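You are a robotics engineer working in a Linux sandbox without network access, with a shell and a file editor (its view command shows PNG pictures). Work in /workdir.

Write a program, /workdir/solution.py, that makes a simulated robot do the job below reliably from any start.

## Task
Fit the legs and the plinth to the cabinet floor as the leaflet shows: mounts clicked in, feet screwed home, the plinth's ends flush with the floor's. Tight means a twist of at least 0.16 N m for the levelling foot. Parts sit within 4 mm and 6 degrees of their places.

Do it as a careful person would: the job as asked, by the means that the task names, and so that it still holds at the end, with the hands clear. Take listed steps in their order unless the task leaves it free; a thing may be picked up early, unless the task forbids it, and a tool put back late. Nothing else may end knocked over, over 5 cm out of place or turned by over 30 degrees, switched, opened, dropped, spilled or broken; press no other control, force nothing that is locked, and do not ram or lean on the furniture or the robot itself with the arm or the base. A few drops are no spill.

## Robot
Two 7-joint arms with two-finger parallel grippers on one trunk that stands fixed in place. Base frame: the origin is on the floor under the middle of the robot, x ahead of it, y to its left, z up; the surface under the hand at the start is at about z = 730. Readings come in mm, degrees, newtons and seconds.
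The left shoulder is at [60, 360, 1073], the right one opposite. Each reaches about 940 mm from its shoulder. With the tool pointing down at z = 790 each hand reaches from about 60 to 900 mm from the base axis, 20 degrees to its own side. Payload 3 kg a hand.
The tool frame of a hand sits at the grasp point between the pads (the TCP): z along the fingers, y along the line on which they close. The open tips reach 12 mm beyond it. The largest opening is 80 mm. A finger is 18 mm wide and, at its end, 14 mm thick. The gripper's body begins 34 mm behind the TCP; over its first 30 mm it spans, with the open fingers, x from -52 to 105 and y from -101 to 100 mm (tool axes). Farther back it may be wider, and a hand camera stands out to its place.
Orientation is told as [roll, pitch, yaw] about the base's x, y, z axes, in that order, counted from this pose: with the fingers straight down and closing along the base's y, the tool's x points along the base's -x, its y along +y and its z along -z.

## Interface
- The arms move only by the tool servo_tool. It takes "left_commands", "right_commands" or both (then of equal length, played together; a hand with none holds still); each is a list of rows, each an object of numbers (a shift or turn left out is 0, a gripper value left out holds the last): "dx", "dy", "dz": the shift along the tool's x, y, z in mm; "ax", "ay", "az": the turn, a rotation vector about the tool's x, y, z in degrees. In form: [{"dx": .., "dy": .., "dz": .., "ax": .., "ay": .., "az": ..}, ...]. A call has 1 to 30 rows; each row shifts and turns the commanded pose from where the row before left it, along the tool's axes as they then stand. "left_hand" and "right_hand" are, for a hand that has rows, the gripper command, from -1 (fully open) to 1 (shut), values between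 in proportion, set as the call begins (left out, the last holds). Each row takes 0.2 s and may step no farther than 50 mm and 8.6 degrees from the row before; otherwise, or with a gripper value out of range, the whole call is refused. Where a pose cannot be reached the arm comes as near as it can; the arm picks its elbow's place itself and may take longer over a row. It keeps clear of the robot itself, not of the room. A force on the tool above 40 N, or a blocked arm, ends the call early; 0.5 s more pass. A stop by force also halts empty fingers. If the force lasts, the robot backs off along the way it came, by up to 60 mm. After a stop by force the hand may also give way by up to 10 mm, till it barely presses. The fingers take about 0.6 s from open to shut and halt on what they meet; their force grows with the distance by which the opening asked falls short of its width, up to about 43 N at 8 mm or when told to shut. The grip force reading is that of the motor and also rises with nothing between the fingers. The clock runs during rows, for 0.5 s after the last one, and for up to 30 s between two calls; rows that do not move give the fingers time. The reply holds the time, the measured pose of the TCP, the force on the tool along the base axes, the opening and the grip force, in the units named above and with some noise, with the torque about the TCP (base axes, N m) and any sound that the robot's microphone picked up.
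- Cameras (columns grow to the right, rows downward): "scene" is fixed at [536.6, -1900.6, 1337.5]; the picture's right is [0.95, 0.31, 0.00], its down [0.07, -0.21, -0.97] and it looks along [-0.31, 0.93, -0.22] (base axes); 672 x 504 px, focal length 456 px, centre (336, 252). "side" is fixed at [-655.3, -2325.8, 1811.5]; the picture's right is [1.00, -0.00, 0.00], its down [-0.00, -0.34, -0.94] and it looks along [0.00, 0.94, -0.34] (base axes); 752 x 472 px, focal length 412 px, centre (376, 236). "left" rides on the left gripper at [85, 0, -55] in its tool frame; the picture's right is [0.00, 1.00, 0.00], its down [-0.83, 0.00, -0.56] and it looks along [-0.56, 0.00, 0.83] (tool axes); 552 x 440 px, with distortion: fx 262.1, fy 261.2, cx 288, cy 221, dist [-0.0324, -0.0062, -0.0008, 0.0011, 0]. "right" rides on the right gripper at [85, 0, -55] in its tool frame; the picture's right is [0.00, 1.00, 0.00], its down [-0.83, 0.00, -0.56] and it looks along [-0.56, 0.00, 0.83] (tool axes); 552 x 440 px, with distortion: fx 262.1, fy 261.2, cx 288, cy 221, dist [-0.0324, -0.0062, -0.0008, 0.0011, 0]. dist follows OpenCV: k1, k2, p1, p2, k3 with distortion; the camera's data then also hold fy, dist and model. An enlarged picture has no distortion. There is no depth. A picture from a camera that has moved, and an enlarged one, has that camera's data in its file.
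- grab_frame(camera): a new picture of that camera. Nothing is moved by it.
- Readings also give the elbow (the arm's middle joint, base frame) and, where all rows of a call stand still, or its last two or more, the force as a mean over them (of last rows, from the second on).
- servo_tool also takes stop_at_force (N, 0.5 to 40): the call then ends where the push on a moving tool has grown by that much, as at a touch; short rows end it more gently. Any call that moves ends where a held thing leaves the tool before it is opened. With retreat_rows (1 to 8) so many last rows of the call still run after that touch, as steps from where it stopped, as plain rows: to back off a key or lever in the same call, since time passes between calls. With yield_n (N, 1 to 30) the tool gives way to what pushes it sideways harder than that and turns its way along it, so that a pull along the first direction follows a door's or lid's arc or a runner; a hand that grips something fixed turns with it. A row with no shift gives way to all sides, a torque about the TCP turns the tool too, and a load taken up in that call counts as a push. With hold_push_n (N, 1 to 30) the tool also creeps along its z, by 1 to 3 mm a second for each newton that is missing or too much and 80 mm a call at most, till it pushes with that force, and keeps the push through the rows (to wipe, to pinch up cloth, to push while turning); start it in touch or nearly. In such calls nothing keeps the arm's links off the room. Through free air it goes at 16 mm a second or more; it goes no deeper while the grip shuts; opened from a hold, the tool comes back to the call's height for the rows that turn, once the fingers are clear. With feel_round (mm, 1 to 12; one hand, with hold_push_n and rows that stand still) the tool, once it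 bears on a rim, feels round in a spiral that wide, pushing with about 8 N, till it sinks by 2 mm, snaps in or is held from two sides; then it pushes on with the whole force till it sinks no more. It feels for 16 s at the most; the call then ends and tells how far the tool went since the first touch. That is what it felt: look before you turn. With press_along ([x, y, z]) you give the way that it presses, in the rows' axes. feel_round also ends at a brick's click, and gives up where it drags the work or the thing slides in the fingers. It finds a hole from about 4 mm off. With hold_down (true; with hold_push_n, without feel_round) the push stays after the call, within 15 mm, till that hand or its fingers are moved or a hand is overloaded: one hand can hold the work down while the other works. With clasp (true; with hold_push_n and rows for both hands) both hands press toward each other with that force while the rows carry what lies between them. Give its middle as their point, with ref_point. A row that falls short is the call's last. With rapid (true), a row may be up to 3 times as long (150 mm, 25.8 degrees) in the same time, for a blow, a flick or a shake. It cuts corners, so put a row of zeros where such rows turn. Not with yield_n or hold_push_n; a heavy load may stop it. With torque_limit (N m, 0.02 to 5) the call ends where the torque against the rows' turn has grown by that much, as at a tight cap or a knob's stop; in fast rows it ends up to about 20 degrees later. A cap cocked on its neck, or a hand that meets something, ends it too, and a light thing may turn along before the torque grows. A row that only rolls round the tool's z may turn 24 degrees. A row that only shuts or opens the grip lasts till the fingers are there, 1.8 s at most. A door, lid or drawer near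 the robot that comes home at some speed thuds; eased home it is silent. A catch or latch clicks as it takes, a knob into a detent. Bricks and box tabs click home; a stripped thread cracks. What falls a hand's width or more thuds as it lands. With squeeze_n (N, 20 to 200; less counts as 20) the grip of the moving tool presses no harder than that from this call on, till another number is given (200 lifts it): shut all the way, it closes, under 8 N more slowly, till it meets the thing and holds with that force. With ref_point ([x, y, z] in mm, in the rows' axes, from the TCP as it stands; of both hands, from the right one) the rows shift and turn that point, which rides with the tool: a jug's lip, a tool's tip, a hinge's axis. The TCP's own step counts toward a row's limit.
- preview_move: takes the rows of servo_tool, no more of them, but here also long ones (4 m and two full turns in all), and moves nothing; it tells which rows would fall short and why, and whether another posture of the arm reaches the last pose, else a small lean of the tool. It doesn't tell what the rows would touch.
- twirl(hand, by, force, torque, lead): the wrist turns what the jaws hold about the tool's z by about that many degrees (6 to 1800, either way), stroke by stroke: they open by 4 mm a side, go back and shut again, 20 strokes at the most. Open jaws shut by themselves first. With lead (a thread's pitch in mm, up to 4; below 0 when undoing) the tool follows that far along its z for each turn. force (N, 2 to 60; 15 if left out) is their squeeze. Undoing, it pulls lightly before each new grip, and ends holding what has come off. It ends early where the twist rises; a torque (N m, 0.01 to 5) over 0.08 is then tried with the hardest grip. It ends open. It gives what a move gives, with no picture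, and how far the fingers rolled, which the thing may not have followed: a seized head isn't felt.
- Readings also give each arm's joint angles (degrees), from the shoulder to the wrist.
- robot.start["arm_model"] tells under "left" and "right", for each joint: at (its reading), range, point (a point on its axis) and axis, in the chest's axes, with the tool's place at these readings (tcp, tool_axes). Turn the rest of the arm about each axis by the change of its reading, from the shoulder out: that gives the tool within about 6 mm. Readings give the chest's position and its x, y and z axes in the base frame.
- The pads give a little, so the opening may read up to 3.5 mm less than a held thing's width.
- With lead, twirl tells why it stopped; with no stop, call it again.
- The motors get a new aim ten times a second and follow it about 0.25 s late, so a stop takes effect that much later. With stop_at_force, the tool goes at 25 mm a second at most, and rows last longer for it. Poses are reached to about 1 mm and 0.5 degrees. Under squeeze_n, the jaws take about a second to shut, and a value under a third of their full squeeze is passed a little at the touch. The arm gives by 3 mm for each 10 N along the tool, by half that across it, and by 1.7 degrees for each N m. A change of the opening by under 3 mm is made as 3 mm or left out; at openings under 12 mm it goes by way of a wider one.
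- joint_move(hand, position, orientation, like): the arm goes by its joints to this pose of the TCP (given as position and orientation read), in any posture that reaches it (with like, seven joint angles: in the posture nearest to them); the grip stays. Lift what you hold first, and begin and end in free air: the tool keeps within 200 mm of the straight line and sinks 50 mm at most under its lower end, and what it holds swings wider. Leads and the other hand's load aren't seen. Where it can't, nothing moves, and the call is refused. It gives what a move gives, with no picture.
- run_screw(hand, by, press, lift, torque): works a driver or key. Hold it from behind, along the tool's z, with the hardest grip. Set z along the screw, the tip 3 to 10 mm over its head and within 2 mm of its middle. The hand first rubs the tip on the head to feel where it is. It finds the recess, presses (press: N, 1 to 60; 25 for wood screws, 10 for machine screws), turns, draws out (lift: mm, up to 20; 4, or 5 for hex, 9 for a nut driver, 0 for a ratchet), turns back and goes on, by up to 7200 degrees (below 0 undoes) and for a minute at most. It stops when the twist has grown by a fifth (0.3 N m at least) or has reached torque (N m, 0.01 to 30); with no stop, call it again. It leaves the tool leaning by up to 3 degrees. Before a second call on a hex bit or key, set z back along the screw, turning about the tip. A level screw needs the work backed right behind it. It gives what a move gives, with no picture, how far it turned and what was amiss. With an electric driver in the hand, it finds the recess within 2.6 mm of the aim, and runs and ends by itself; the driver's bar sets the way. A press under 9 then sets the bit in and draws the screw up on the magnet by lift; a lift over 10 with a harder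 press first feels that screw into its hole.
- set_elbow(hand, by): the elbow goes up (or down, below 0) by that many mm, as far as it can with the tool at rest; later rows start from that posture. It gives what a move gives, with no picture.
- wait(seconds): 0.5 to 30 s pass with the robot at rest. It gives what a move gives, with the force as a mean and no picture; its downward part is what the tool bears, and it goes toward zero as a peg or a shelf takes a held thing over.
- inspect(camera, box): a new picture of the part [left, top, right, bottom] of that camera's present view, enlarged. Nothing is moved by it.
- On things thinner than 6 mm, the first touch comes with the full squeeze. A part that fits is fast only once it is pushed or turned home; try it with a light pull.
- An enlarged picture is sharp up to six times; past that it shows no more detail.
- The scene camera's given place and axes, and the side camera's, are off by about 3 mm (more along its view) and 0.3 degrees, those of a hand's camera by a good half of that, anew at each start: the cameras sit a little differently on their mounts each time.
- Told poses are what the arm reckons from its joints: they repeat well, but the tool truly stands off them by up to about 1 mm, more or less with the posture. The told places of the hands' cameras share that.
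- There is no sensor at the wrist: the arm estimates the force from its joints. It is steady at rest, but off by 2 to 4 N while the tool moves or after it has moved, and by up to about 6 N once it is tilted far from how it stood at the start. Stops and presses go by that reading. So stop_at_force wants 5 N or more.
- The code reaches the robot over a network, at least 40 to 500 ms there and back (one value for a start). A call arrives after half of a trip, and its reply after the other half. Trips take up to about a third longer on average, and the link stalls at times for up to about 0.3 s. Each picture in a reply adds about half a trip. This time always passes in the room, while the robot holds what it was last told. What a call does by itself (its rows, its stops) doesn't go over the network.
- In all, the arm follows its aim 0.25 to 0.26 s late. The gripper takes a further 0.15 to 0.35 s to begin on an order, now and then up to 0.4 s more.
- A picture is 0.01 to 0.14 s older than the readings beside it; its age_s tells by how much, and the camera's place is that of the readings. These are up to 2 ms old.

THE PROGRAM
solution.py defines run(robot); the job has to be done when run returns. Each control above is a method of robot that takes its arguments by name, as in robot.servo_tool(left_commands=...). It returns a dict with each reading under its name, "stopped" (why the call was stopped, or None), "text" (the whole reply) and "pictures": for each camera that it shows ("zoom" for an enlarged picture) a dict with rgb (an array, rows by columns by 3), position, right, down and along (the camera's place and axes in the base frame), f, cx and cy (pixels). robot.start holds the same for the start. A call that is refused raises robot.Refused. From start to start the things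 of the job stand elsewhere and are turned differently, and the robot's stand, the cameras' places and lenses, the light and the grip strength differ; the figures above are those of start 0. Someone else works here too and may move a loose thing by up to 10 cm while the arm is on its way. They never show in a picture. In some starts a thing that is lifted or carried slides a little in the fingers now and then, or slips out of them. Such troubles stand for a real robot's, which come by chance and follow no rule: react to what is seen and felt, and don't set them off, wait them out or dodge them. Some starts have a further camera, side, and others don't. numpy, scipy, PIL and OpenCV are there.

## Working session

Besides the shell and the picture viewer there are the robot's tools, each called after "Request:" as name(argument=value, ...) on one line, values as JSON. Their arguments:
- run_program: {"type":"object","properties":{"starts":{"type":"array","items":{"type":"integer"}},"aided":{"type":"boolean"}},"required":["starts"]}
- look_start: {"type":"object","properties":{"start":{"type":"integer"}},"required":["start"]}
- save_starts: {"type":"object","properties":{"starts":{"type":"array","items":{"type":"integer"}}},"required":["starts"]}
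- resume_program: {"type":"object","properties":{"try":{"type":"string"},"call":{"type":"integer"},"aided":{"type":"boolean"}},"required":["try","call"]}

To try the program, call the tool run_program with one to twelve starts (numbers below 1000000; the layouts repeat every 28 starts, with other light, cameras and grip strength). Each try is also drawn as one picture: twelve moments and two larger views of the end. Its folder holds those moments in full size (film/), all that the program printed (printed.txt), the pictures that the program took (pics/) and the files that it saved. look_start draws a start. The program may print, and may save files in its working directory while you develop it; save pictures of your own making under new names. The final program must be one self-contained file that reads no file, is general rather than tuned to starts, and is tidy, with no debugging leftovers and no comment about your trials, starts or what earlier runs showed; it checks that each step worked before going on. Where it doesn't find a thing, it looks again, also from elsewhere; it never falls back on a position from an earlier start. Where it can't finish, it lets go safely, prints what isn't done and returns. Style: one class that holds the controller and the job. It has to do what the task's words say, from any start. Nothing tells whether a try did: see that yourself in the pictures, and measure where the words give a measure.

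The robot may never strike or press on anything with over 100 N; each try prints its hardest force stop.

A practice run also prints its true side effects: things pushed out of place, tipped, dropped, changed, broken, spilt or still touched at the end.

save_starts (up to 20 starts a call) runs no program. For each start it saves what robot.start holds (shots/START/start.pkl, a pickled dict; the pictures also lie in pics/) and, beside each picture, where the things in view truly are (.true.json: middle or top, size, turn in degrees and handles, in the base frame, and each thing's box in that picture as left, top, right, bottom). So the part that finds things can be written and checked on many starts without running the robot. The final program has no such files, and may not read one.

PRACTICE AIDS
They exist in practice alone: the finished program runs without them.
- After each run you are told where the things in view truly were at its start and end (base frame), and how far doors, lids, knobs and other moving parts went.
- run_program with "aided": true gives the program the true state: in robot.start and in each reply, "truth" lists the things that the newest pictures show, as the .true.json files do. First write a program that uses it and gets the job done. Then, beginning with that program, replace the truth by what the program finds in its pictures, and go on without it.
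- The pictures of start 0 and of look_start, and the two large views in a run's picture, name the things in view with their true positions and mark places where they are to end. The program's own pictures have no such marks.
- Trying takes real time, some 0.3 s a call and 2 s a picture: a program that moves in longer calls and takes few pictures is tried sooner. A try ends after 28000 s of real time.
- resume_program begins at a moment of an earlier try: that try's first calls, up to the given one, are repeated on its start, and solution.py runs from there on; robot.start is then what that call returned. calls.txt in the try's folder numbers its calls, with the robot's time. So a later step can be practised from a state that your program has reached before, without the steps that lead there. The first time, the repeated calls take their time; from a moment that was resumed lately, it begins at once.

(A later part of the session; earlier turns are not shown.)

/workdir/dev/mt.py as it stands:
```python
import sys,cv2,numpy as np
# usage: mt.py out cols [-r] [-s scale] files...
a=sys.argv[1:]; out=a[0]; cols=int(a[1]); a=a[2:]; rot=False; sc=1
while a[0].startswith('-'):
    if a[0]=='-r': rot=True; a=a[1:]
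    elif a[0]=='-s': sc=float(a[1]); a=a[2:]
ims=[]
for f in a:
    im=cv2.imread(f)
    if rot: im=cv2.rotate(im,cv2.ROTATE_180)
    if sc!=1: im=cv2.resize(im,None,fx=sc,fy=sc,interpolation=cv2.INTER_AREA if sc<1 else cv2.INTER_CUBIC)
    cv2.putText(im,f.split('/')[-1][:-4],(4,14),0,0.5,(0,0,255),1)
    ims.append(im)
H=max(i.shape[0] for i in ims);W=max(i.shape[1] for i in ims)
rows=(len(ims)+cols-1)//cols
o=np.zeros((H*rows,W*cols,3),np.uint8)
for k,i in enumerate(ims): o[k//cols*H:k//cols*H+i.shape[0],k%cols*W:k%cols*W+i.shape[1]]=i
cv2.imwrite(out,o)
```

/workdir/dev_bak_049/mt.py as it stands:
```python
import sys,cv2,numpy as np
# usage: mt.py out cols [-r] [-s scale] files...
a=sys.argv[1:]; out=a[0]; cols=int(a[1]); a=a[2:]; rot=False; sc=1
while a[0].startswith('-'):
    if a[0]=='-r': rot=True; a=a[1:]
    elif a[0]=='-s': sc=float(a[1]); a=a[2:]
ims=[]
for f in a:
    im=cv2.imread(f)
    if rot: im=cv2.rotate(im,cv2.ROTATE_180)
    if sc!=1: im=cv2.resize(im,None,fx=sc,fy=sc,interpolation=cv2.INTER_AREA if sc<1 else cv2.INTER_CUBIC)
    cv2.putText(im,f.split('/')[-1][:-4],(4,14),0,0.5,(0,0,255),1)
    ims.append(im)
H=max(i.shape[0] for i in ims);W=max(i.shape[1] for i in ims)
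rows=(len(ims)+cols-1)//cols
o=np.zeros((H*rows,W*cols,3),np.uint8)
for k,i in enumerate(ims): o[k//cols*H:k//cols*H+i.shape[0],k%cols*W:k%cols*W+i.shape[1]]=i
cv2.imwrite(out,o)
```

```bash
cd /workdir; for s in 33 38 39; do echo == $s; grep -n "plinth" runs/049_start$s/log.txt | grep -v "\] floor" | cut -c1-170; done
```

```text
== 33
272:[ 1501s] pick plinth [718.0, 274.0, 779.0] lean 0 left yaw -87 tilt 0 z 805.0 cost 0.0 real 1675
276:[ 1519s]   f135 stand plinth 0.81 d[0.3, -1.2, 0.1] r[0.0, 0.0, -0.2]
277:[ 1529s]   carry plinth z 950 950 over 212
278:[ 1538s]   f136 plinth plinth 0.72 d[0.0, 2.0, -1.1] r[-0.2, -0.4, -0.0]
279:[ 1538s]   f137 plinth plinth 0.72 d[0.0, 2.0, -1.1] r[-0.2, -0.4, -0.0]
280:[ 1538s]   f138 plinth clip 0.72 d[0.0, -0.2, -2.8] r[-0.0, -0.0, 0.0]
281:[ 1538s] plinth in hand [ 2.1  0.3 -1.6] [-0.4 -0.2  0. ]
282:[ 1544s] plinth 23 [ 2.6  0.  22.7] [ 0.2  0.8 -0. ] [-4.4  0.4 -1.7]
283:[ 1547s] plinth 8 [ 2.6 -0.6  8.3] [ 0.2  0.7 -0. ] [-7.1  0.6  1.4]
284:[ 1552s] plinth pressed [ 2.4 -0.7 -0.2] [ 0.2  0.4 -0. ] [-9.1  1.5 17.5]
285:[ 1554s]   f139 plinth plinth 0.73 d[-0.0, -1.1, -3.0] r[-0.3, 0.1, 0.0]
286:[ 1554s]   f140 plinth plinth 0.73 d[-0.0, -1.1, -3.0] r[-0.3, 0.1, 0.0]
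287:[ 1554s]   f141 plinth clip 0.93 d[0.0, -0.9, -1.9] r[-0.0, -0.0, 0.0]
288:[ 1554s] plinth in hand [-0.4 -0.   1.1] [ 0.1 -0.3 -0. ]
289:[ 1554s] plinth misses [1.7, -0.3, 0.5] lean 0.2
290:[ 1561s]   f142 plinth plinth 0.74 d[0.0, -1.6, -2.8] r[-0.1, -0.7, -0.0]
291:[ 1561s]   f143 plinth plinth 0.74 d[0.0, -1.6, -2.8] r[-0.1, -0.7, -0.0]
292:[ 1561s]   f144 plinth clip 0.93 d[0.0, -1.0, -1.8] r[-0.0, -0.0, 0.0]
293:[ 1561s] plinth misses [0.5, -1.0, -0.9] lean 0.7
== 38
228:[ 1403s] pick plinth [716.0, 35.0, 779.0] lean 0 right yaw 90 tilt 0 z 805.5 cost 0.0 real 1570
229:[ 1410s]   f114 stand plinth 0.82 d[-0.6, 3.5, 0.5] r[-0.0, 0.0, 0.1]
230:[ 1420s]   carry plinth z 950 950 over 205
231:[ 1429s]   f115 plinth plinth 0.68 d[0.0, -2.9, 0.9] r[-0.0, -0.7, -0.1]
232:[ 1429s]   f116 plinth plinth 0.68 d[0.0, -2.9, 0.9] r[-0.0, -0.7, -0.1]
233:[ 1429s]   f117 plinth clip 0.70 d[0.0, 0.6, 1.3] r[0.0, -0.0, 0.0]
234:[ 1429s] plinth in hand [ 3.5 -0.5  0.5] [0.7 0.  0.1]
235:[ 1434s]   f118 plinth plinth 0.70 d[0.0, -0.6, 1.2] r[0.0, -0.6, -0.1]
236:[ 1434s]   f119 plinth plinth 0.70 d[0.0, -0.6, 1.2] r[0.0, -0.6, -0.1]
237:[ 1434s]   f120 plinth clip 0.67 d[0.0, 0.6, 1.0] r[0.0, -0.0, -0.0]
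238:[ 1434s] plinth in hand [ 1.1 -0.5 -0.2] [ 0.6 -0.   0.1]
239:[ 1441s] plinth 23 [ 1.1 -0.1 22.5] [-0.1  0.7  0.2] [-6.1 -1.   1.1]
240:[ 1444s] plinth 8 [0.7 1.  8. ] [-0.2  0.7  0.2] [-7.7 -0.5  0.6]
241:[ 1448s] plinth pressed [-0.5  1.9  1.5] [-0.1 -0.1  0.2] [-6.9 -2.  17.2]
242:[ 1451s]   f121 plinth plinth 0.66 d[0.0, 3.3, 1.5] r[0.0, -0.2, -0.0]
243:[ 1451s]   f122 plinth plinth 0.66 d[0.0, 3.3, 1.5] r[0.0, -0.2, -0.0]
244:[ 1451s]   f123 plinth clip 0.61 d[0.0, -0.1, -0.6] r[0.0, -0.0, 0.0]
245:[ 1451s] plinth in hand [-3.4 -0.2 -2.1] [ 0.2 -0.   0. ]
246:[ 1451s] plinth misses [-0.5, 4.3, 3.6] lean 0.1
247:[ 1458s]   f124 plinth plinth 0.69 d[0.0, -2.7, -1.2] r[-0.0, -0.4, -0.1]
248:[ 1458s]   f125 plinth plinth 0.69 d[0.0, -2.7, -1.2] r[-0.0, -0.4, -0.1]
249:[ 1458s]   f126 plinth clip 0.77 d[-0.0, 0.2, 1.2] r[0.0, -0.0, -0.0]
250:[ 1458s] plinth in hand [ 2.9 -0.3  2.4] [0.4 0.  0.1]
251:[ 1462s]   f127 plinth plinth 0.71 d[0.0, 0.3, 1.7] r[0.1, -0.5, -0.1]
252:[ 1462s]   f128 plinth plinth 0.71 d[0.0, 0.3, 1.7] r[0.1, -0.5, -0.1]
253:[ 1462s]   f129 plinth clip 0.71 d[-0.0, 0.4, 1.3] r[0.0, 0.0, 0.0]
254:[ 1462s] plinth in hand [ 0.1 -0.4 -0.4] [ 0.5 -0.1  0.1]
255:[ 1469s] plinth 23 [ 1.5  0.5 22.4] [-0.1  1.   0.2] [-5.  -0.6 -0.1]
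256:[ 1472s] plinth 8 [0.8 1.1 7.9] [-0.1  0.8  0.2] [-7.1  0.6  0.7]
257:[ 1477s] plinth pressed [-0.5  2.2  1.6] [0.1 0.1 0.2] [-8.2 -4.4 17.1]
258:[ 1479s]   f130 plinth plinth 0.69 d[0.0, 0.6, 1.4] r[-0.1, -0.2, -0.1]
259:[ 1479s]   f131 plinth plinth 0.69 d[0.0, 0.6, 1.4] r[-0.1, -0.2, -0.1]
260:[ 1479s]   f132 plinth clip 0.66 d[0.0, 0.4, -0.5] r[0.0, 0.0, -0.0]
261:[ 1479s] plinth in hand [-0.1 -0.2 -1.9] [0.2 0.1 0.1]
262:[ 1479s] plinth misses [-0.7, -0.3, 3.5] lean 0.0
263:[ 1486s]   f133 plinth plinth 0.70 d[0.0, 0.0, -0.6] r[0.1, -0.4, -0.1]
264:[ 1486s]   f134 plinth plinth 0.70 d[0.0, 0.0, -0.6] r[0.1, -0.4, -0.1]
265:[ 1486s]   f135 plinth clip 0.72 d[-0.0, 0.3, 1.8] r[0.0, -0.0, 0.0]
266:[ 1486s] plinth in hand [ 0.2 -0.3  2.4] [ 0.4 -0.1  0.1]
267:[ 1493s] plinth 23 [ 1.6  0.4 22.2] [-0.1  1.1  0.2] [-7.3 -0.9  0.9]
268:[ 1496s] plinth 8 [1.7 1.  8.3] [-0.   0.9  0.2] [-7.9 -0.1  3. ]
269:[ 1501s] plinth pressed [-0.1  2.   1.2] [-0.   0.3  0.2] [-8.6 -3.9 15.9]
270:[ 1504s]   f136 plinth plinth 0.70 d[-0.0, 0.3, 1.8] r[-0.1, -0.1, -0.1]
271:[ 1504s]   f137 plinth plinth 0.70 d[-0.0, 0.3, 1.8] r[-0.1, -0.1, -0.1]
272:[ 1504s]   f138 plinth clip 0.65 d[0.0, 0.1, -0.4] r[0.0, -0.0, -0.0]
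273:[ 1504s] plinth in hand [-0.1 -0.1 -2.2] [0.1 0.1 0.1]
274:[ 1504s] plinth misses [-0.4, -0.6, 3.2] lean 0.1
275:[ 1510s]   f139 plinth plinth 0.69 d[-0.0, 0.4, -0.7] r[0.2, -0.6, -0.0]
276:[ 1510s]   f140 plinth plinth 0.69 d[-0.0, 0.4, -0.7] r[0.2, -0.6, -0.0]
277:[ 1510s]   f141 plinth clip 0.76 d[0.0, 0.2, 1.4] r[0.0, -0.0, 0.0]
278:[ 1510s] plinth in hand [-0.4 -0.4  2.1] [ 0.6 -0.2  0. ]
279:[ 1517s] plinth 23 [ 2.4  0.6 22.7] [-0.4  1.1  0.2] [-8.7 -1.8  1. ]
280:[ 1521s] plinth 8 [ 2.3  1.1 11.5] [0.1 0.9 0.2] [-13.8  -2.6   9.6]
281:[ 1526s] plinth pressed [-0.2  2.6  1.1] [-0.2  0.2  0.2] [-7.8 -3.4 17.6]
282:[ 1528s]   f142 plinth plinth 0.70 d[0.0, -0.2, 1.8] r[-0.0, -0.2, -0.1]
283:[ 1528s]   f143 plinth plinth 0.70 d[0.0, -0.2, 1.8] r[-0.0, -0.2, -0.1]
284:[ 1528s]   f144 plinth clip 0.65 d[0.0, 0.3, -0.3] r[-0.0, -0.0, 0.0]
285:[ 1528s] plinth in hand [ 0.5 -0.2 -2.1] [0.2 0.  0.1]
286:[ 1528s] plinth misses [-0.5, -0.1, 3.1] lean 0.1
287:[ 1533s] Setback: the plinth didn't go into its clips.
288:[ 1536s]   carry plinth z 950 950 over 206
291:[ 1602s] pick plinth [716.0, 39.0, 779.0] lean 0 left yaw -90 tilt 0 z 806.0 cost 0.0 real 1940
292:[ 1609s]   f145 stand plinth 0.86 d[1.4, -2.9, -0.3] r[0.0, 0.0, -0.1]
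293:[ 1620s]   carry plinth z 950 950 over 207
294:[ 1630s]   f146 plinth plinth 0.70 d[0.0, 0.8, 1.9] r[0.4, -0.1, 0.0]
295:[ 1630s]   f147 plinth plinth 0.70 d[0.0, 0.8, 1.9] r[0.4, -0.1, 0.0]
296:[ 1630s]   f148 plinth clip 0.54 d[-0.0, 1.1, -0.6] r[0.0, 0.0, 0.0]
297:[ 1634s]   f149 plinth plinth 0.71 d[0.0, 0.7, 1.5] r[0.3, -0.1, -0.0]
298:[ 1634s]   f150 plinth plinth 0.71 d[0.0, 0.7, 1.5] r[0.3, -0.1, -0.0]
299:[ 1634s]   f151 plinth clip 0.55 d[-0.0, 1.3, -0.8] r[0.0, -0.0, 0.0]
300:[ 1634s] plinth in hand [-0.3  0.1 -2.3] [-0.1  0.3  0. ]
301:[ 1642s] plinth 23 [ 1.3 -0.5 22.3] [-0.1  1.   0.1] [-8.   1.7  1.5]
302:[ 1645s] plinth 8 [ 0.9 -1.2  7.9] [-0.   0.9  0.1] [-10.4   0.2   1.6]
303:[ 1649s] plinth pressed [-0.2 -1.2  3.6] [-0.1  0.2  0.1] [-9.1  2.3 17.2]
304:[ 1652s]   f152 plinth plinth 0.60 d[0.0, 1.8, -0.9] r[0.3, -0.2, 0.1]
305:[ 1652s]   f153 plinth plinth 0.60 d[0.0, 1.8, -0.9] r[0.3, -0.2, 0.1]
306:[ 1652s]   f154 plinth clip 0.74 d[-0.0, 1.3, -2.4] r[-0.0, -0.0, 0.0]
307:[ 1652s] plinth in hand [ 0.7  0.2 -1.5] [-0.2  0.3 -0. ]
308:[ 1652s] plinth misses [-0.8, 0.4, 4.8] lean 0.2
309:[ 1659s]   f155 plinth plinth 0.70 d[-0.0, 1.4, -3.0] r[-0.1, 0.2, -0.0]
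310:[ 1659s]   f156 plinth plinth 0.70 d[-0.0, 1.4, -3.0] r[-0.1, 0.2, -0.0]
311:[ 1659s]   f157 plinth clip 0.62 d[-0.0, 1.6, -0.1] r[-0.0, 0.0, 0.0]
312:[ 1659s] plinth in hand [-0.2 -0.1  2.9] [ 0.2 -0.1  0. ]
313:[ 1666s] plinth 23 [ 1.2 -0.4 22.9] [0.3 1.  0.1] [-9.5  2.8  0.7]
314:[ 1669s] plinth 8 [ 1.  -1.   7.8] [0.2 0.8 0.1] [-10.2   0.1   3.5]
315:[ 1674s] plinth pressed [-0.3 -1.2  1.9] [0.2 0.1 0.1] [-9.   2.7 15.6]
316:[ 1676s]   f158 plinth plinth 0.61 d[-0.0, 1.3, 0.3] r[0.0, -0.1, 0.0]
317:[ 1676s]   f159 plinth plinth 0.61 d[-0.0, 1.3, 0.3] r[0.0, -0.1, 0.0]
318:[ 1676s]   f160 plinth clip 0.81 d[-0.0, 0.7, 0.3] r[-0.0, 0.0, 0.0]
319:[ 1676s] plinth in hand [ 0.6  0.1 -0. ] [-0.1  0.  -0. ]
320:[ 1676s] plinth misses [-0.5, 0.4, 1.9] lean 0.3
321:[ 1685s]   f161 plinth plinth 0.73 d[0.0, 1.0, 0.8] r[0.1, -0.4, 0.1]
322:[ 1685s]   f162 plinth plinth 0.73 d[0.0, 1.0, 0.8] r[0.1, -0.4, 0.1]
323:[ 1685s]   f163 plinth clip 0.79 d[-0.0, 1.3, 0.1] r[-0.0, 0.0, 0.0]
324:[ 1685s] plinth misses [0.3, 0.2, 0.7] lean 0.4
== 39
268:[ 1372s] pick plinth [716.0, 23.0, 778.0] lean 0 right yaw 89 tilt 0 z 804.9 cost 0.0 real 1520
269:[ 1376s]   f134 stand plinth 0.82 d[-2.5, -2.2, -0.5] r[-0.0, -0.0, 0.3]
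270:[ 1386s]   carry plinth z 950 950 over 204
271:[ 1394s]   f135 plinth plinth 0.68 d[0.0, 3.3, 3.0] r[-0.2, -0.4, -0.1]
272:[ 1394s]   f136 plinth plinth 0.68 d[0.0, 3.3, 3.0] r[-0.2, -0.4, -0.1]
273:[ 1394s]   f137 plinth clip 0.62 d[-0.0, 1.8, -2.5] r[0.0, -0.0, -0.0]
274:[ 1394s] plinth in hand [-1.3 -0.4 -5.5] [0.4 0.2 0.1]
275:[ 1397s]   f138 plinth plinth 0.64 d[0.0, 3.2, -3.1] r[0.2, -0.5, -0.0]
276:[ 1397s]   f139 plinth plinth 0.64 d[0.0, 3.2, -3.1] r[0.2, -0.5, -0.0]
277:[ 1397s]   f140 plinth clip 0.69 d[-0.0, 1.8, -2.4] r[0.0, 0.0, -0.0]
278:[ 1397s] plinth in hand [-1.6 -0.4  0.7] [ 0.5 -0.2  0. ]
279:[ 1403s] plinth 23 [ 1.3  0.6 23.1] [-0.4  0.9  0.2] [-9.2  0.2 -0.9]
280:[ 1406s] plinth 8 [0.8 0.7 8.8] [-0.4  0.7  0.2] [-10.3   0.6   2. ]
281:[ 1410s] plinth pressed [-0.4  2.   1.9] [-0.1 -0.   0.2] [-10.2  -2.7  18.7]
282:[ 1412s]   f141 plinth plinth 0.67 d[0.0, 1.2, -2.1] r[0.0, -0.0, -0.0]
283:[ 1412s]   f142 plinth plinth 0.67 d[0.0, 1.2, -2.1] r[0.0, -0.0, -0.0]
284:[ 1412s]   f143 plinth clip 0.58 d[-0.0, 0.0, -13.6] r[-0.0, -0.0, 0.0]
285:[ 1412s] plinth in hand [ -1.2  -0.  -11.5] [ 0. -0.  0.]
286:[ 1412s] plinth misses [-0.7, 2.3, 13.4] lean 0.1
287:[ 1418s]   f144 plinth plinth 0.70 d[0.0, -0.6, -14.3] r[0.1, -0.2, -0.1]
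288:[ 1418s]   f145 plinth plinth 0.70 d[0.0, -0.6, -14.3] r[0.1, -0.2, -0.1]
289:[ 1418s]   f146 plinth clip 0.68 d[-0.0, 1.6, -2.2] r[-0.0, -0.0, 0.0]
290:[ 1418s] plinth in hand [ 2.1 -0.2 12.1] [ 0.2 -0.1  0.1]
291:[ 1420s]   f147 plinth plinth 0.68 d[0.0, 2.0, -1.7] r[0.3, -0.4, -0.0]
292:[ 1420s]   f148 plinth plinth 0.68 d[0.0, 2.0, -1.7] r[0.3, -0.4, -0.0]
293:[ 1420s]   f149 plinth clip 0.71 d[-0.0, 1.7, -1.1] r[0.0, 0.0, -0.0]
294:[ 1420s] plinth in hand [-0.5 -0.3  0.6] [ 0.4 -0.3  0. ]
295:[ 1426s] plinth 23 [ 1.7  0.  22.1] [-0.3  1.   0.2] [-9.  -1.8  0.2]
296:[ 1429s] plinth 8 [1.5 1.  8.9] [-0.2  0.9  0.2] [-12.6  -1.8   4.7]
297:[ 1433s] plinth pressed [0.4 2.  0.9] [0.1 0.4 0.2] [-12.7  -4.6  18. ]
298:[ 1436s]   f150 plinth plinth 0.67 d[0.0, 1.9, -0.8] r[-0.1, 0.0, -0.0]
299:[ 1436s]   f151 plinth plinth 0.67 d[0.0, 1.9, -0.8] r[-0.1, 0.0, -0.0]
300:[ 1436s]   f152 plinth clip 0.58 d[-0.0, 2.1, -13.2] r[-0.0, 0.0, 0.0]
301:[ 1436s] plinth in hand [  0.4   0.1 -12.4] [-0.   0.1  0. ]
302:[ 1436s] plinth misses [-0.4, 0.2, 13.5] lean 0.4
303:[ 1441s]   f153 plinth plinth 0.68 d[0.0, 1.6, -13.5] r[0.0, -0.2, -0.1]
304:[ 1441s]   f154 plinth plinth 0.68 d[0.0, 1.6, -13.5] r[0.0, -0.2, -0.1]
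305:[ 1441s]   f155 plinth clip 0.69 d[-0.0, 1.5, -1.8] r[0.0, -0.0, -0.0]
306:[ 1441s] plinth in hand [-0.3 -0.1 11.6] [ 0.2 -0.   0.1]
307:[ 1444s]   f156 plinth plinth 0.72 d[0.0, 1.9, -2.0] r[0.0, -0.3, -0.1]
308:[ 1444s]   f157 plinth plinth 0.72 d[0.0, 1.9, -2.0] r[0.0, -0.3, -0.1]
309:[ 1444s]   f158 plinth clip 0.72 d[-0.0, 1.4, -1.7] r[0.0, 0.0, -0.0]
310:[ 1444s] plinth in hand [-0.5 -0.2  0.3] [ 0.3 -0.   0.1]
311:[ 1450s] plinth 23 [ 3.   0.5 22.9] [-0.1  1.2  0.2] [-10.6   0.7   0.2]
312:[ 1452s] plinth 8 [ 2.   0.9 11.6] [0.1 0.9 0.3] [-14.2  -1.3   9.2]
313:[ 1457s] plinth pressed [0.5 1.2 1.3] [0.1 0.6 0.2] [-11.6  -2.5  16.4]
314:[ 1459s]   f159 plinth plinth 0.66 d[0.0, 1.2, -1.9] r[-0.1, -0.0, -0.0]
315:[ 1459s]   f160 plinth plinth 0.66 d[0.0, 1.2, -1.9] r[-0.1, -0.0, -0.0]
316:[ 1459s]   f161 plinth clip 0.58 d[-0.0, 0.1, -13.9] r[-0.0, -0.0, 0.0]
317:[ 1459s] plinth in hand [ -1.   0. -12.] [0.  0.1 0. ]
318:[ 1459s] plinth misses [-0.5, 0.2, 13.3] lean 0.2
319:[ 1464s]   f162 plinth plinth 0.69 d[0.0, -0.1, -13.7] r[0.0, -0.2, -0.1]
320:[ 1464s]   f163 plinth plinth 0.69 d[0.0, -0.1, -13.7] r[0.0, -0.2, -0.1]
321:[ 1464s]   f164 plinth clip 0.72 d[-0.0, 1.8, -1.4] r[-0.0, 0.0, 0.0]
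322:[ 1464s] plinth in hand [ 1.8 -0.2 12.3] [ 0.2 -0.   0.1]
323:[ 1467s]   f165 plinth plinth 0.69 d[0.0, 2.1, -1.1] r[0.1, -0.3, -0.1]
324:[ 1467s]   f166 plinth plinth 0.69 d[0.0, 2.1, -1.1] r[0.1, -0.3, -0.1]
325:[ 1467s]   f167 plinth clip 0.71 d[-0.0, 1.7, -1.6] r[0.0, 0.0, -0.0]
326:[ 1467s] plinth in hand [-0.4 -0.2 -0.5] [ 0.3 -0.1  0.1]
327:[ 1474s] plinth 23 [ 2.9  0.5 22.4] [0.  1.2 0.2] [-10.1   0.5  -0.2]
328:[ 1477s] plinth 8 [ 2.4  0.7 13.9] [0.  1.1 0.2] [-14.5  -2.2  14.9]
329:[ 1481s] plinth pressed [0.4 1.  0.9] [0.1 0.6 0.2] [-12.5  -3.1  16.7]
330:[ 1483s]   f168 plinth plinth 0.62 d[0.0, 2.6, -1.4] r[-0.0, 0.0, 0.0]
331:[ 1483s]   f169 plinth plinth 0.62 d[0.0, 2.6, -1.4] r[-0.0, 0.0, 0.0]
332:[ 1483s]   f170 plinth clip 0.57 d[-0.0, 2.4, -13.8] r[-0.0, -0.0, 0.0]
333:[ 1483s] plinth in hand [ -0.2   0.1 -12.4] [-0.  0. -0.]
334:[ 1483s] plinth misses [-0.4, -0.8, 13.3] lean 0.3
335:[ 1488s] Setback: the plinth didn't go into its clips.
336:[ 1490s]   carry plinth z 930 930 over 204
339:[ 1546s] pick plinth [713.0, 21.0, 778.0] lean 0 left yaw -91 tilt 0 z 804.4 cost 0.0 real 1853
340:[ 1553s]   f171 stand plinth 0.83 d[2.1, -2.1, 0.5] r[0.0, -0.0, -0.4]
341:[ 1562s]   carry plinth z 950 950 over 206
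342:[ 1570s]   f172 plinth plinth 0.67 d[0.0, 6.5, 0.4] r[0.7, -0.1, 0.0]
343:[ 1570s]   f173 plinth plinth 0.67 d[0.0, 6.5, 0.4] r[0.7, -0.1, 0.0]
344:[ 1570s]   f174 plinth clip 0.68 d[-0.0, 3.3, -5.0] r[0.0, -0.0, -0.0]
345:[ 1570s] plinth in hand [ 3.7  0.  -5.4] [-0.1  0.7 -0. ]
346:[ 1573s]   f175 plinth plinth 0.67 d[-0.0, 2.5, -5.6] r[-0.5, -0.2, -0.0]
347:[ 1573s]   f176 plinth plinth 0.67 d[-0.0, 2.5, -5.6] r[-0.5, -0.2, -0.0]
348:[ 1573s]   f177 plinth clip 0.70 d[-0.0, 3.2, -3.9] r[0.0, 0.0, 0.0]
349:[ 1573s] plinth in hand [-1.   0.1  1.8] [-0.2 -0.5  0. ]
350:[ 1578s] plinth 23 [ 1.2 -0.2 22.6] [0.3 0.9 0.1] [-6.   0.6 -1.1]
351:[ 1581s] plinth 8 [ 1.2 -0.8  8.9] [0.3 0.9 0.1] [-6.8 -0.3  2.3]
352:[ 1586s] plinth pressed [-0.  -1.6  0.9] [0.2 0.3 0.2] [-7.6  3.2 17.3]
353:[ 1588s]   f178 plinth plinth 0.64 d[0.0, 3.7, -3.9] r[0.4, 0.1, -0.0]
354:[ 1588s]   f179 plinth plinth 0.64 d[0.0, 3.7, -3.9] r[0.4, 0.1, -0.0]
355:[ 1588s]   f180 plinth clip 0.77 d[-0.0, 3.0, -4.9] r[-0.0, -0.0, 0.0]
356:[ 1588s] plinth in hand [ 0.9 -0.1 -0.9] [0.1 0.4 0. ]
357:[ 1588s] plinth misses [-0.6, 0.4, 1.9] lean 0.6
358:[ 1595s]   f181 plinth plinth 0.77 d[0.0, 2.5, -3.8] r[0.3, -0.1, -0.0]
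359:[ 1595s]   f182 plinth plinth 0.77 d[0.0, 2.5, -3.8] r[0.3, -0.1, -0.0]
360:[ 1595s]   f183 plinth clip 0.88 d[-0.0, 2.8, -4.3] r[-0.0, -0.0, -0.0]
361:[ 1595s] plinth misses [0.1, 0.3, 0.5] lean 0.3
```

```bash
cd /workdir; sed -n 195,290p runs/049_start44/log.txt | cut -c1-200; cat runs/049_start44/printed.txt | tail -20
```

```text
[  793s]   hover 2 miss [-0.07 -0.11  0.  ] [ 0.04 -0.24 -0.15]
[  796s] enter foot [0.14, -0.29, 8.71] (rim 13) [-1.7 -1.   0.5]
[  800s] pressed [0.35 0.19 8.51] [-2.3 -1.6  5.7] 
[  805s]   f101 centre foot 0.70 d[0.1, 1.0, -0.2] r[-0.0, 0.0, -0.0]
[  810s]   f102 centre foot 0.71 d[4.8, 2.1, -0.4] r[-0.0, 0.0, -0.0]
[  821s]   hover 5 miss [-0.09  0.14 -0.36] [-0.2   0.04  0.19]
[  864s]   twirl right [640.3, 38.9, 850.1] F[-0.7, -1.1, 0.1] gap 70.2  
[  902s]   twirl right [640.1, 37.6, 847.3] F[-1.8, -1.0, -0.1] gap 70.2  the twist at the wrist rose to the torque asked for
[  902s] screwed [ 0.75 -0.75  2.76]
[  908s]   f103 fitted foot 0.70 d[1.2, -2.9, -0.0] r[0.1, -0.8, 0.4]
[  908s] pick foot [385.0, -32.0, 744.0] lean 0 left yaw -163 tilt 0 z 751.0 cost 0.8 real 1022
[  913s] unwind right True 29 [  -8.  -44.  -24.  148.  -16.   75. -101.]
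[  915s]    now 4 [ -32.  -41.   -4.  149.   -2.   72. -114.] None
[  921s]   f104 examine foot 0.69 d[-0.3, 2.7, 1.6] r[0.0, 0.2, 5.7]
[  931s]   carry foot z 830 892 over 374
[  935s]   f105 held foot 0.81 d[2.2, -0.3, -0.5] r[-0.0, 0.3, -0.0]
[  935s]   f106 seat leg 0.81 d[0.5, 0.5, 1.1] r[-0.1, 0.1, 0.1]
[  940s]   hover 1 miss [-0.01 -0.17 -0.31] [0.14 0.14 0.25]
[  944s] enter foot [0.33, -0.26, 8.71] (rim 13) [-1.1 -1.   0.4]
[  948s] pressed [-0.14 -0.24  8.62] [ 0.1 -0.6  5.4] 
[  954s]   f107 centre foot 0.77 d[-3.4, -1.5, 0.2] r[0.0, 0.0, 0.0]
[  960s]   f108 centre foot 0.64 d[-3.3, 2.5, 0.1] r[-0.0, 0.0, 0.0]
[  961s]   hover 0 miss [-0.12 -0.06  0.46] [-0.24 -0.17  0.13]
[ 1006s]   twirl left [640.1, 262.1, 847.6] F[-0.6, -2.0, 0.0] gap 70.8  
[ 1044s]   twirl left [640.1, 261.7, 846.0] F[0.1, -0.3, 2.1] gap 70.8  the twist at the wrist rose to the torque asked for
[ 1044s] screwed [-1.23 -0.91  0.4 ]
[ 1050s]   f109 fitted foot 0.71 d[-1.4, 0.8, 1.8] r[0.5, 0.2, 0.2]
[ 1050s] pick foot [374.0, 177.0, 746.0] lean 0 left yaw -85 tilt 0 z 753.0 cost 1.2 real 1175
[ 1056s]   f110 examine foot 0.72 d[2.0, 1.0, -0.4] r[-0.0, 0.1, 2.6]
[ 1064s]   carry foot z 830 892 over 241
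[ 1067s]   servo_tool left [449.4, 103.6, 856.2] F[-1.1, -1.9, 0.6] gap 0.0  stopped in row 6 (left hand): the held thing left the tool; the commanded pose is now the measured one
[ 1067s] Setback: the hand met something: stopped in row 6 (left hand): the held thing left the tool; the commanded pose is now the measured one.
[ 1089s] unwind left True -32 [ -69.  -46.   26.  148.   19.   76. -134.]
[ 1092s]    now 4 [ -32.  -41.   -3.  149.   -2.   72. -114.] None
[ 1106s] strays [('foot', 1985, [450.0, 189.0, 746.0], 166)]
[ 1122s]   f111 study foot 0.63 d[-0.2, -2.7, -4.0] r[14.2, 3.7, -79.9]
[ 1122s]   f112 study foot 0.63 d[-0.2, -2.7, -4.0] r[14.2, 3.7, -79.9]
[ 1135s] unwind right True 25 [ -12.  -43.  -20.  148.  -14.   74. -103.]
[ 1136s]    now 4 [ -32.  -41.   -4.  148.   -2.   72. -114.] None
[ 1143s]   f113 study foot 0.65 d[-2.0, -3.4, -0.8] r[10.8, 2.6, -44.1]
[ 1143s]   f114 study foot 0.65 d[-2.0, -3.4, -0.8] r[10.8, 2.6, -44.1]
[ 1143s] floor [587.9, 150.2, 756.0] yaw -0.2 lean 0.0 plinth [724.3, 179.9, 736.7] yaw 7.0 lean 0.0
[ 1143s] foot(471,-170,747,l37;0.25) foot(448,186,745,l176;1985.20)
[ 1143s] pick foot [471.0, -170.0, 747.0] lean 38 left yaw -173 tilt 38 z 754.4 cost 1.6 real 1250
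[ 1153s]   f115 examine foot 0.70 d[-0.9, -2.9, 3.1] r[-1.8, -1.3, 1.3]
[ 1162s]   carry foot z 792 892 over 213
[ 1167s]   f116 held foot 0.81 d[1.9, -0.4, -0.6] r[-0.2, 0.7, 0.0]
[ 1167s]   f117 seat leg 0.84 d[1.1, 1.8, 1.1] r[-0.0, -0.1, -0.0]
[ 1173s]   hover 1 miss [-0.2   0.04 -0.52] [ 0.06 -0.13  0.21]
[ 1176s] enter foot [0.37, -0.3, 9.31] (rim 13) [-0.6 -1.9  1.1]
[ 1180s] pressed [-0.18  0.14  9.23] [ 0.8 -0.8  6.7] 
[ 1187s]   f118 centre foot 0.72 d[-2.1, -1.2, -0.1] r[-0.0, -0.0, 0.0]
[ 1193s]   f119 centre foot 0.77 d[-0.0, 1.1, -0.6] r[-0.0, 0.0, -0.0]
[ 1195s]   hover 0 miss [ 0.19 -0.08 -0.46] [ 0.27  0.16 -0.15]
[ 1239s]   twirl left [545.6, 38.4, 850.2] F[-0.8, -0.8, 1.1] gap 70.8  
[ 1277s]   twirl left [545.7, 39.1, 847.9] F[0.0, -1.7, 1.6] gap 70.8  the twist at the wrist rose to the torque asked for
[ 1277s] screwed [-1.06 -0.64  2.18]
[ 1282s]   f120 fitted foot 0.74 d[-0.5, -0.2, 1.2] r[0.1, -0.7, 0.2]
[ 1282s] pick foot [448.0, 186.0, 745.0] lean 177 right yaw 11 tilt 30 z 748.5 cost 10.4 real 1413
[ 1297s]   f121 examine foot 0.66 d[-1.0, -0.0, -0.7] r[0.9, 2.0, -0.4]
[ 1307s]   carry foot z 790 810 over 86
[ 1311s]   f122 held foot 0.74 d[2.0, 0.1, -0.3] r[3.0, 1.6, -1.1]
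[ 1311s] Setback: the hand has no room to put the foot in place.
[ 1314s]   carry foot z 839 830 over 4
[ 1336s] unwind right True -100 [-136.   81.  131.  143.  -51.  105.  -65.]
[ 1341s]    now 4 [ -32.  -40.   -3.  148.   -2.   72. -114.] None
[ 1341s] by way of the park to [394.8, -450.0, 1078.6] yaw 180.0 lean 165.8
[ 1359s] unwind right True -45 [ -82.  -51.   36.  147.   28.   80. -143.]
[ 1361s]    now 4 [ -32.  -41.   -3.  148.   -2.   72. -114.] None
[ 1376s] strays [('foot', 1985, [384.0, 117.0, 746.0], 180)]
[ 1392s]   f123 study foot 0.71 d[0.0, -0.2, 1.3] r[0.5, -1.3, -137.1]
[ 1392s]   f124 study foot 0.71 d[0.0, -0.2, 1.3] r[0.5, -1.3, -137.1]
[ 1392s] floor [587.9, 150.2, 756.0] yaw -0.2 lean 0.0 plinth [724.3, 179.9, 736.7] yaw 7.0 lean 0.0
[ 1392s] foot(384,117,747,l178;1984.97)
[ 1392s] pick foot [384.0, 117.0, 747.0] lean 179 right yaw -34 tilt 31 z 750.5 cost 10.7 real 1511
[ 1410s]   f125 examine foot 0.68 d[-4.9, 2.3, -1.1] r[0.8, 0.6, -8.0]
[ 1419s]   carry foot z 810 810 over 6
[ 1427s]   f126 held foot 0.82 d[-0.1, 0.8, -0.4] r[0.1, 0.0, 0.1]
[ 1438s]   f127 examine foot 0.76 d[-1.4, -3.3, -0.4] r[-0.8, -2.8, -0.3]
[ 1438s] pick foot [382.0, 112.0, 753.0] lean 89 left yaw -15 tilt 37 z 753.0 cost 2.9 real 1550
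[ 1451s]   f128 examine foot 0.76 d[0.9, 2.5, 1.7] r[2.0, -0.5, 0.3]
[ 1461s]   carry foot z 793 802 over 2
[ 1463s]   f129 held foot 0.75 d[-2.2, 0.7, 0.1] r[0.0, -1.2, -0.0]
[ 1472s]   f130 examine foot 0.75 d[-0.3, 2.5, -0.6] r[-0.2, -0.3, 13.5]
[ 1472s] pick foot [382.0, 114.0, 747.0] lean 39 left yaw 29 tilt 39 z 751.9 cost 1.6 real 1581
[ 1478s]   f131 examine foot 0.69 d[0.4, 0.6, -0.5] r[-0.5, 0.8, -0.2]
[ 1488s]   carry foot z 850 894 over 200
[ 1492s]   f132 held foot 0.82 d[1.4, -2.2, -0.9] r[-1.6, 0.1, 0.0]
[ 1492s]   f133 seat leg 0.89 d[0.2, -4.2, -1.8] r[-0.2, -0.0, -0.0]
[ 1503s]   hover 4 miss [0.05 0.16 0.03] [ 0.18 -0.03 -0.13]
[ 1506s] enter foot [0.65, 0.12, 9.37] (rim 13) [-1.6 -0.7  1.5]
[ 1510s] pressed [ 0.16 -0.18  9.38] [-0.3 -0.4  6.2] 
[ 1515s]   f134 centre foot 0.81 d[-2.0, -0.1, -0.2] r[0.0, 0.0, 0.0]
[ 1521s]   f135 centre foot 0.69 d[-1.7, 2.6, 0.2] r[0.0, 0.0, -0.0]
[ 1532s]   hover 6 miss [ 0.29 -0.   -0.54] [-0.14  0.03 -0.05]
[ 1577s]   twirl left [545.6, 261.4, 850.5] F[-0.7, -0.9, 0.5] gap 70.0  
[1704] Done.
```

```bash
cd /workdir; python3 dev/mt.py /tmp/m1.png 3 runs/049_start33/f137.jpg runs/049_start33/f140.jpg runs/049_start33/f143.jpg runs/049_start33/f142.jpg runs/049_start38/f122.jpg runs/049_start39/f143.jpg; sed -n '/^def best_fit/,/^def [a-z_]*(/p' dev/p1_geom.py dev/p3_find.py | head -60
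```

```text
def best_fit(views, kind, starts, slack, axes=np.eye(3), enough=0.85, tries=8):
    """The best pose, and its score, that the fits give from where these starts match the last of the pictures."""
    body, best = SHAPES[kind], (starts[0], 0.0)
    for start in slides(views[-1], body, starts, axes * np.square(slack[3:]) @ axes.T)[:tries]:
        at = fit_pose(views, body, start, slack, (3, 2, 2, 1.2, 1.2, 0.8, 0.6), axes)
        best = max(best, (at, edge_score(views, body, at)), key=lambda fit: fit[1])
        if best[1] > enough:
            break
    return best
```

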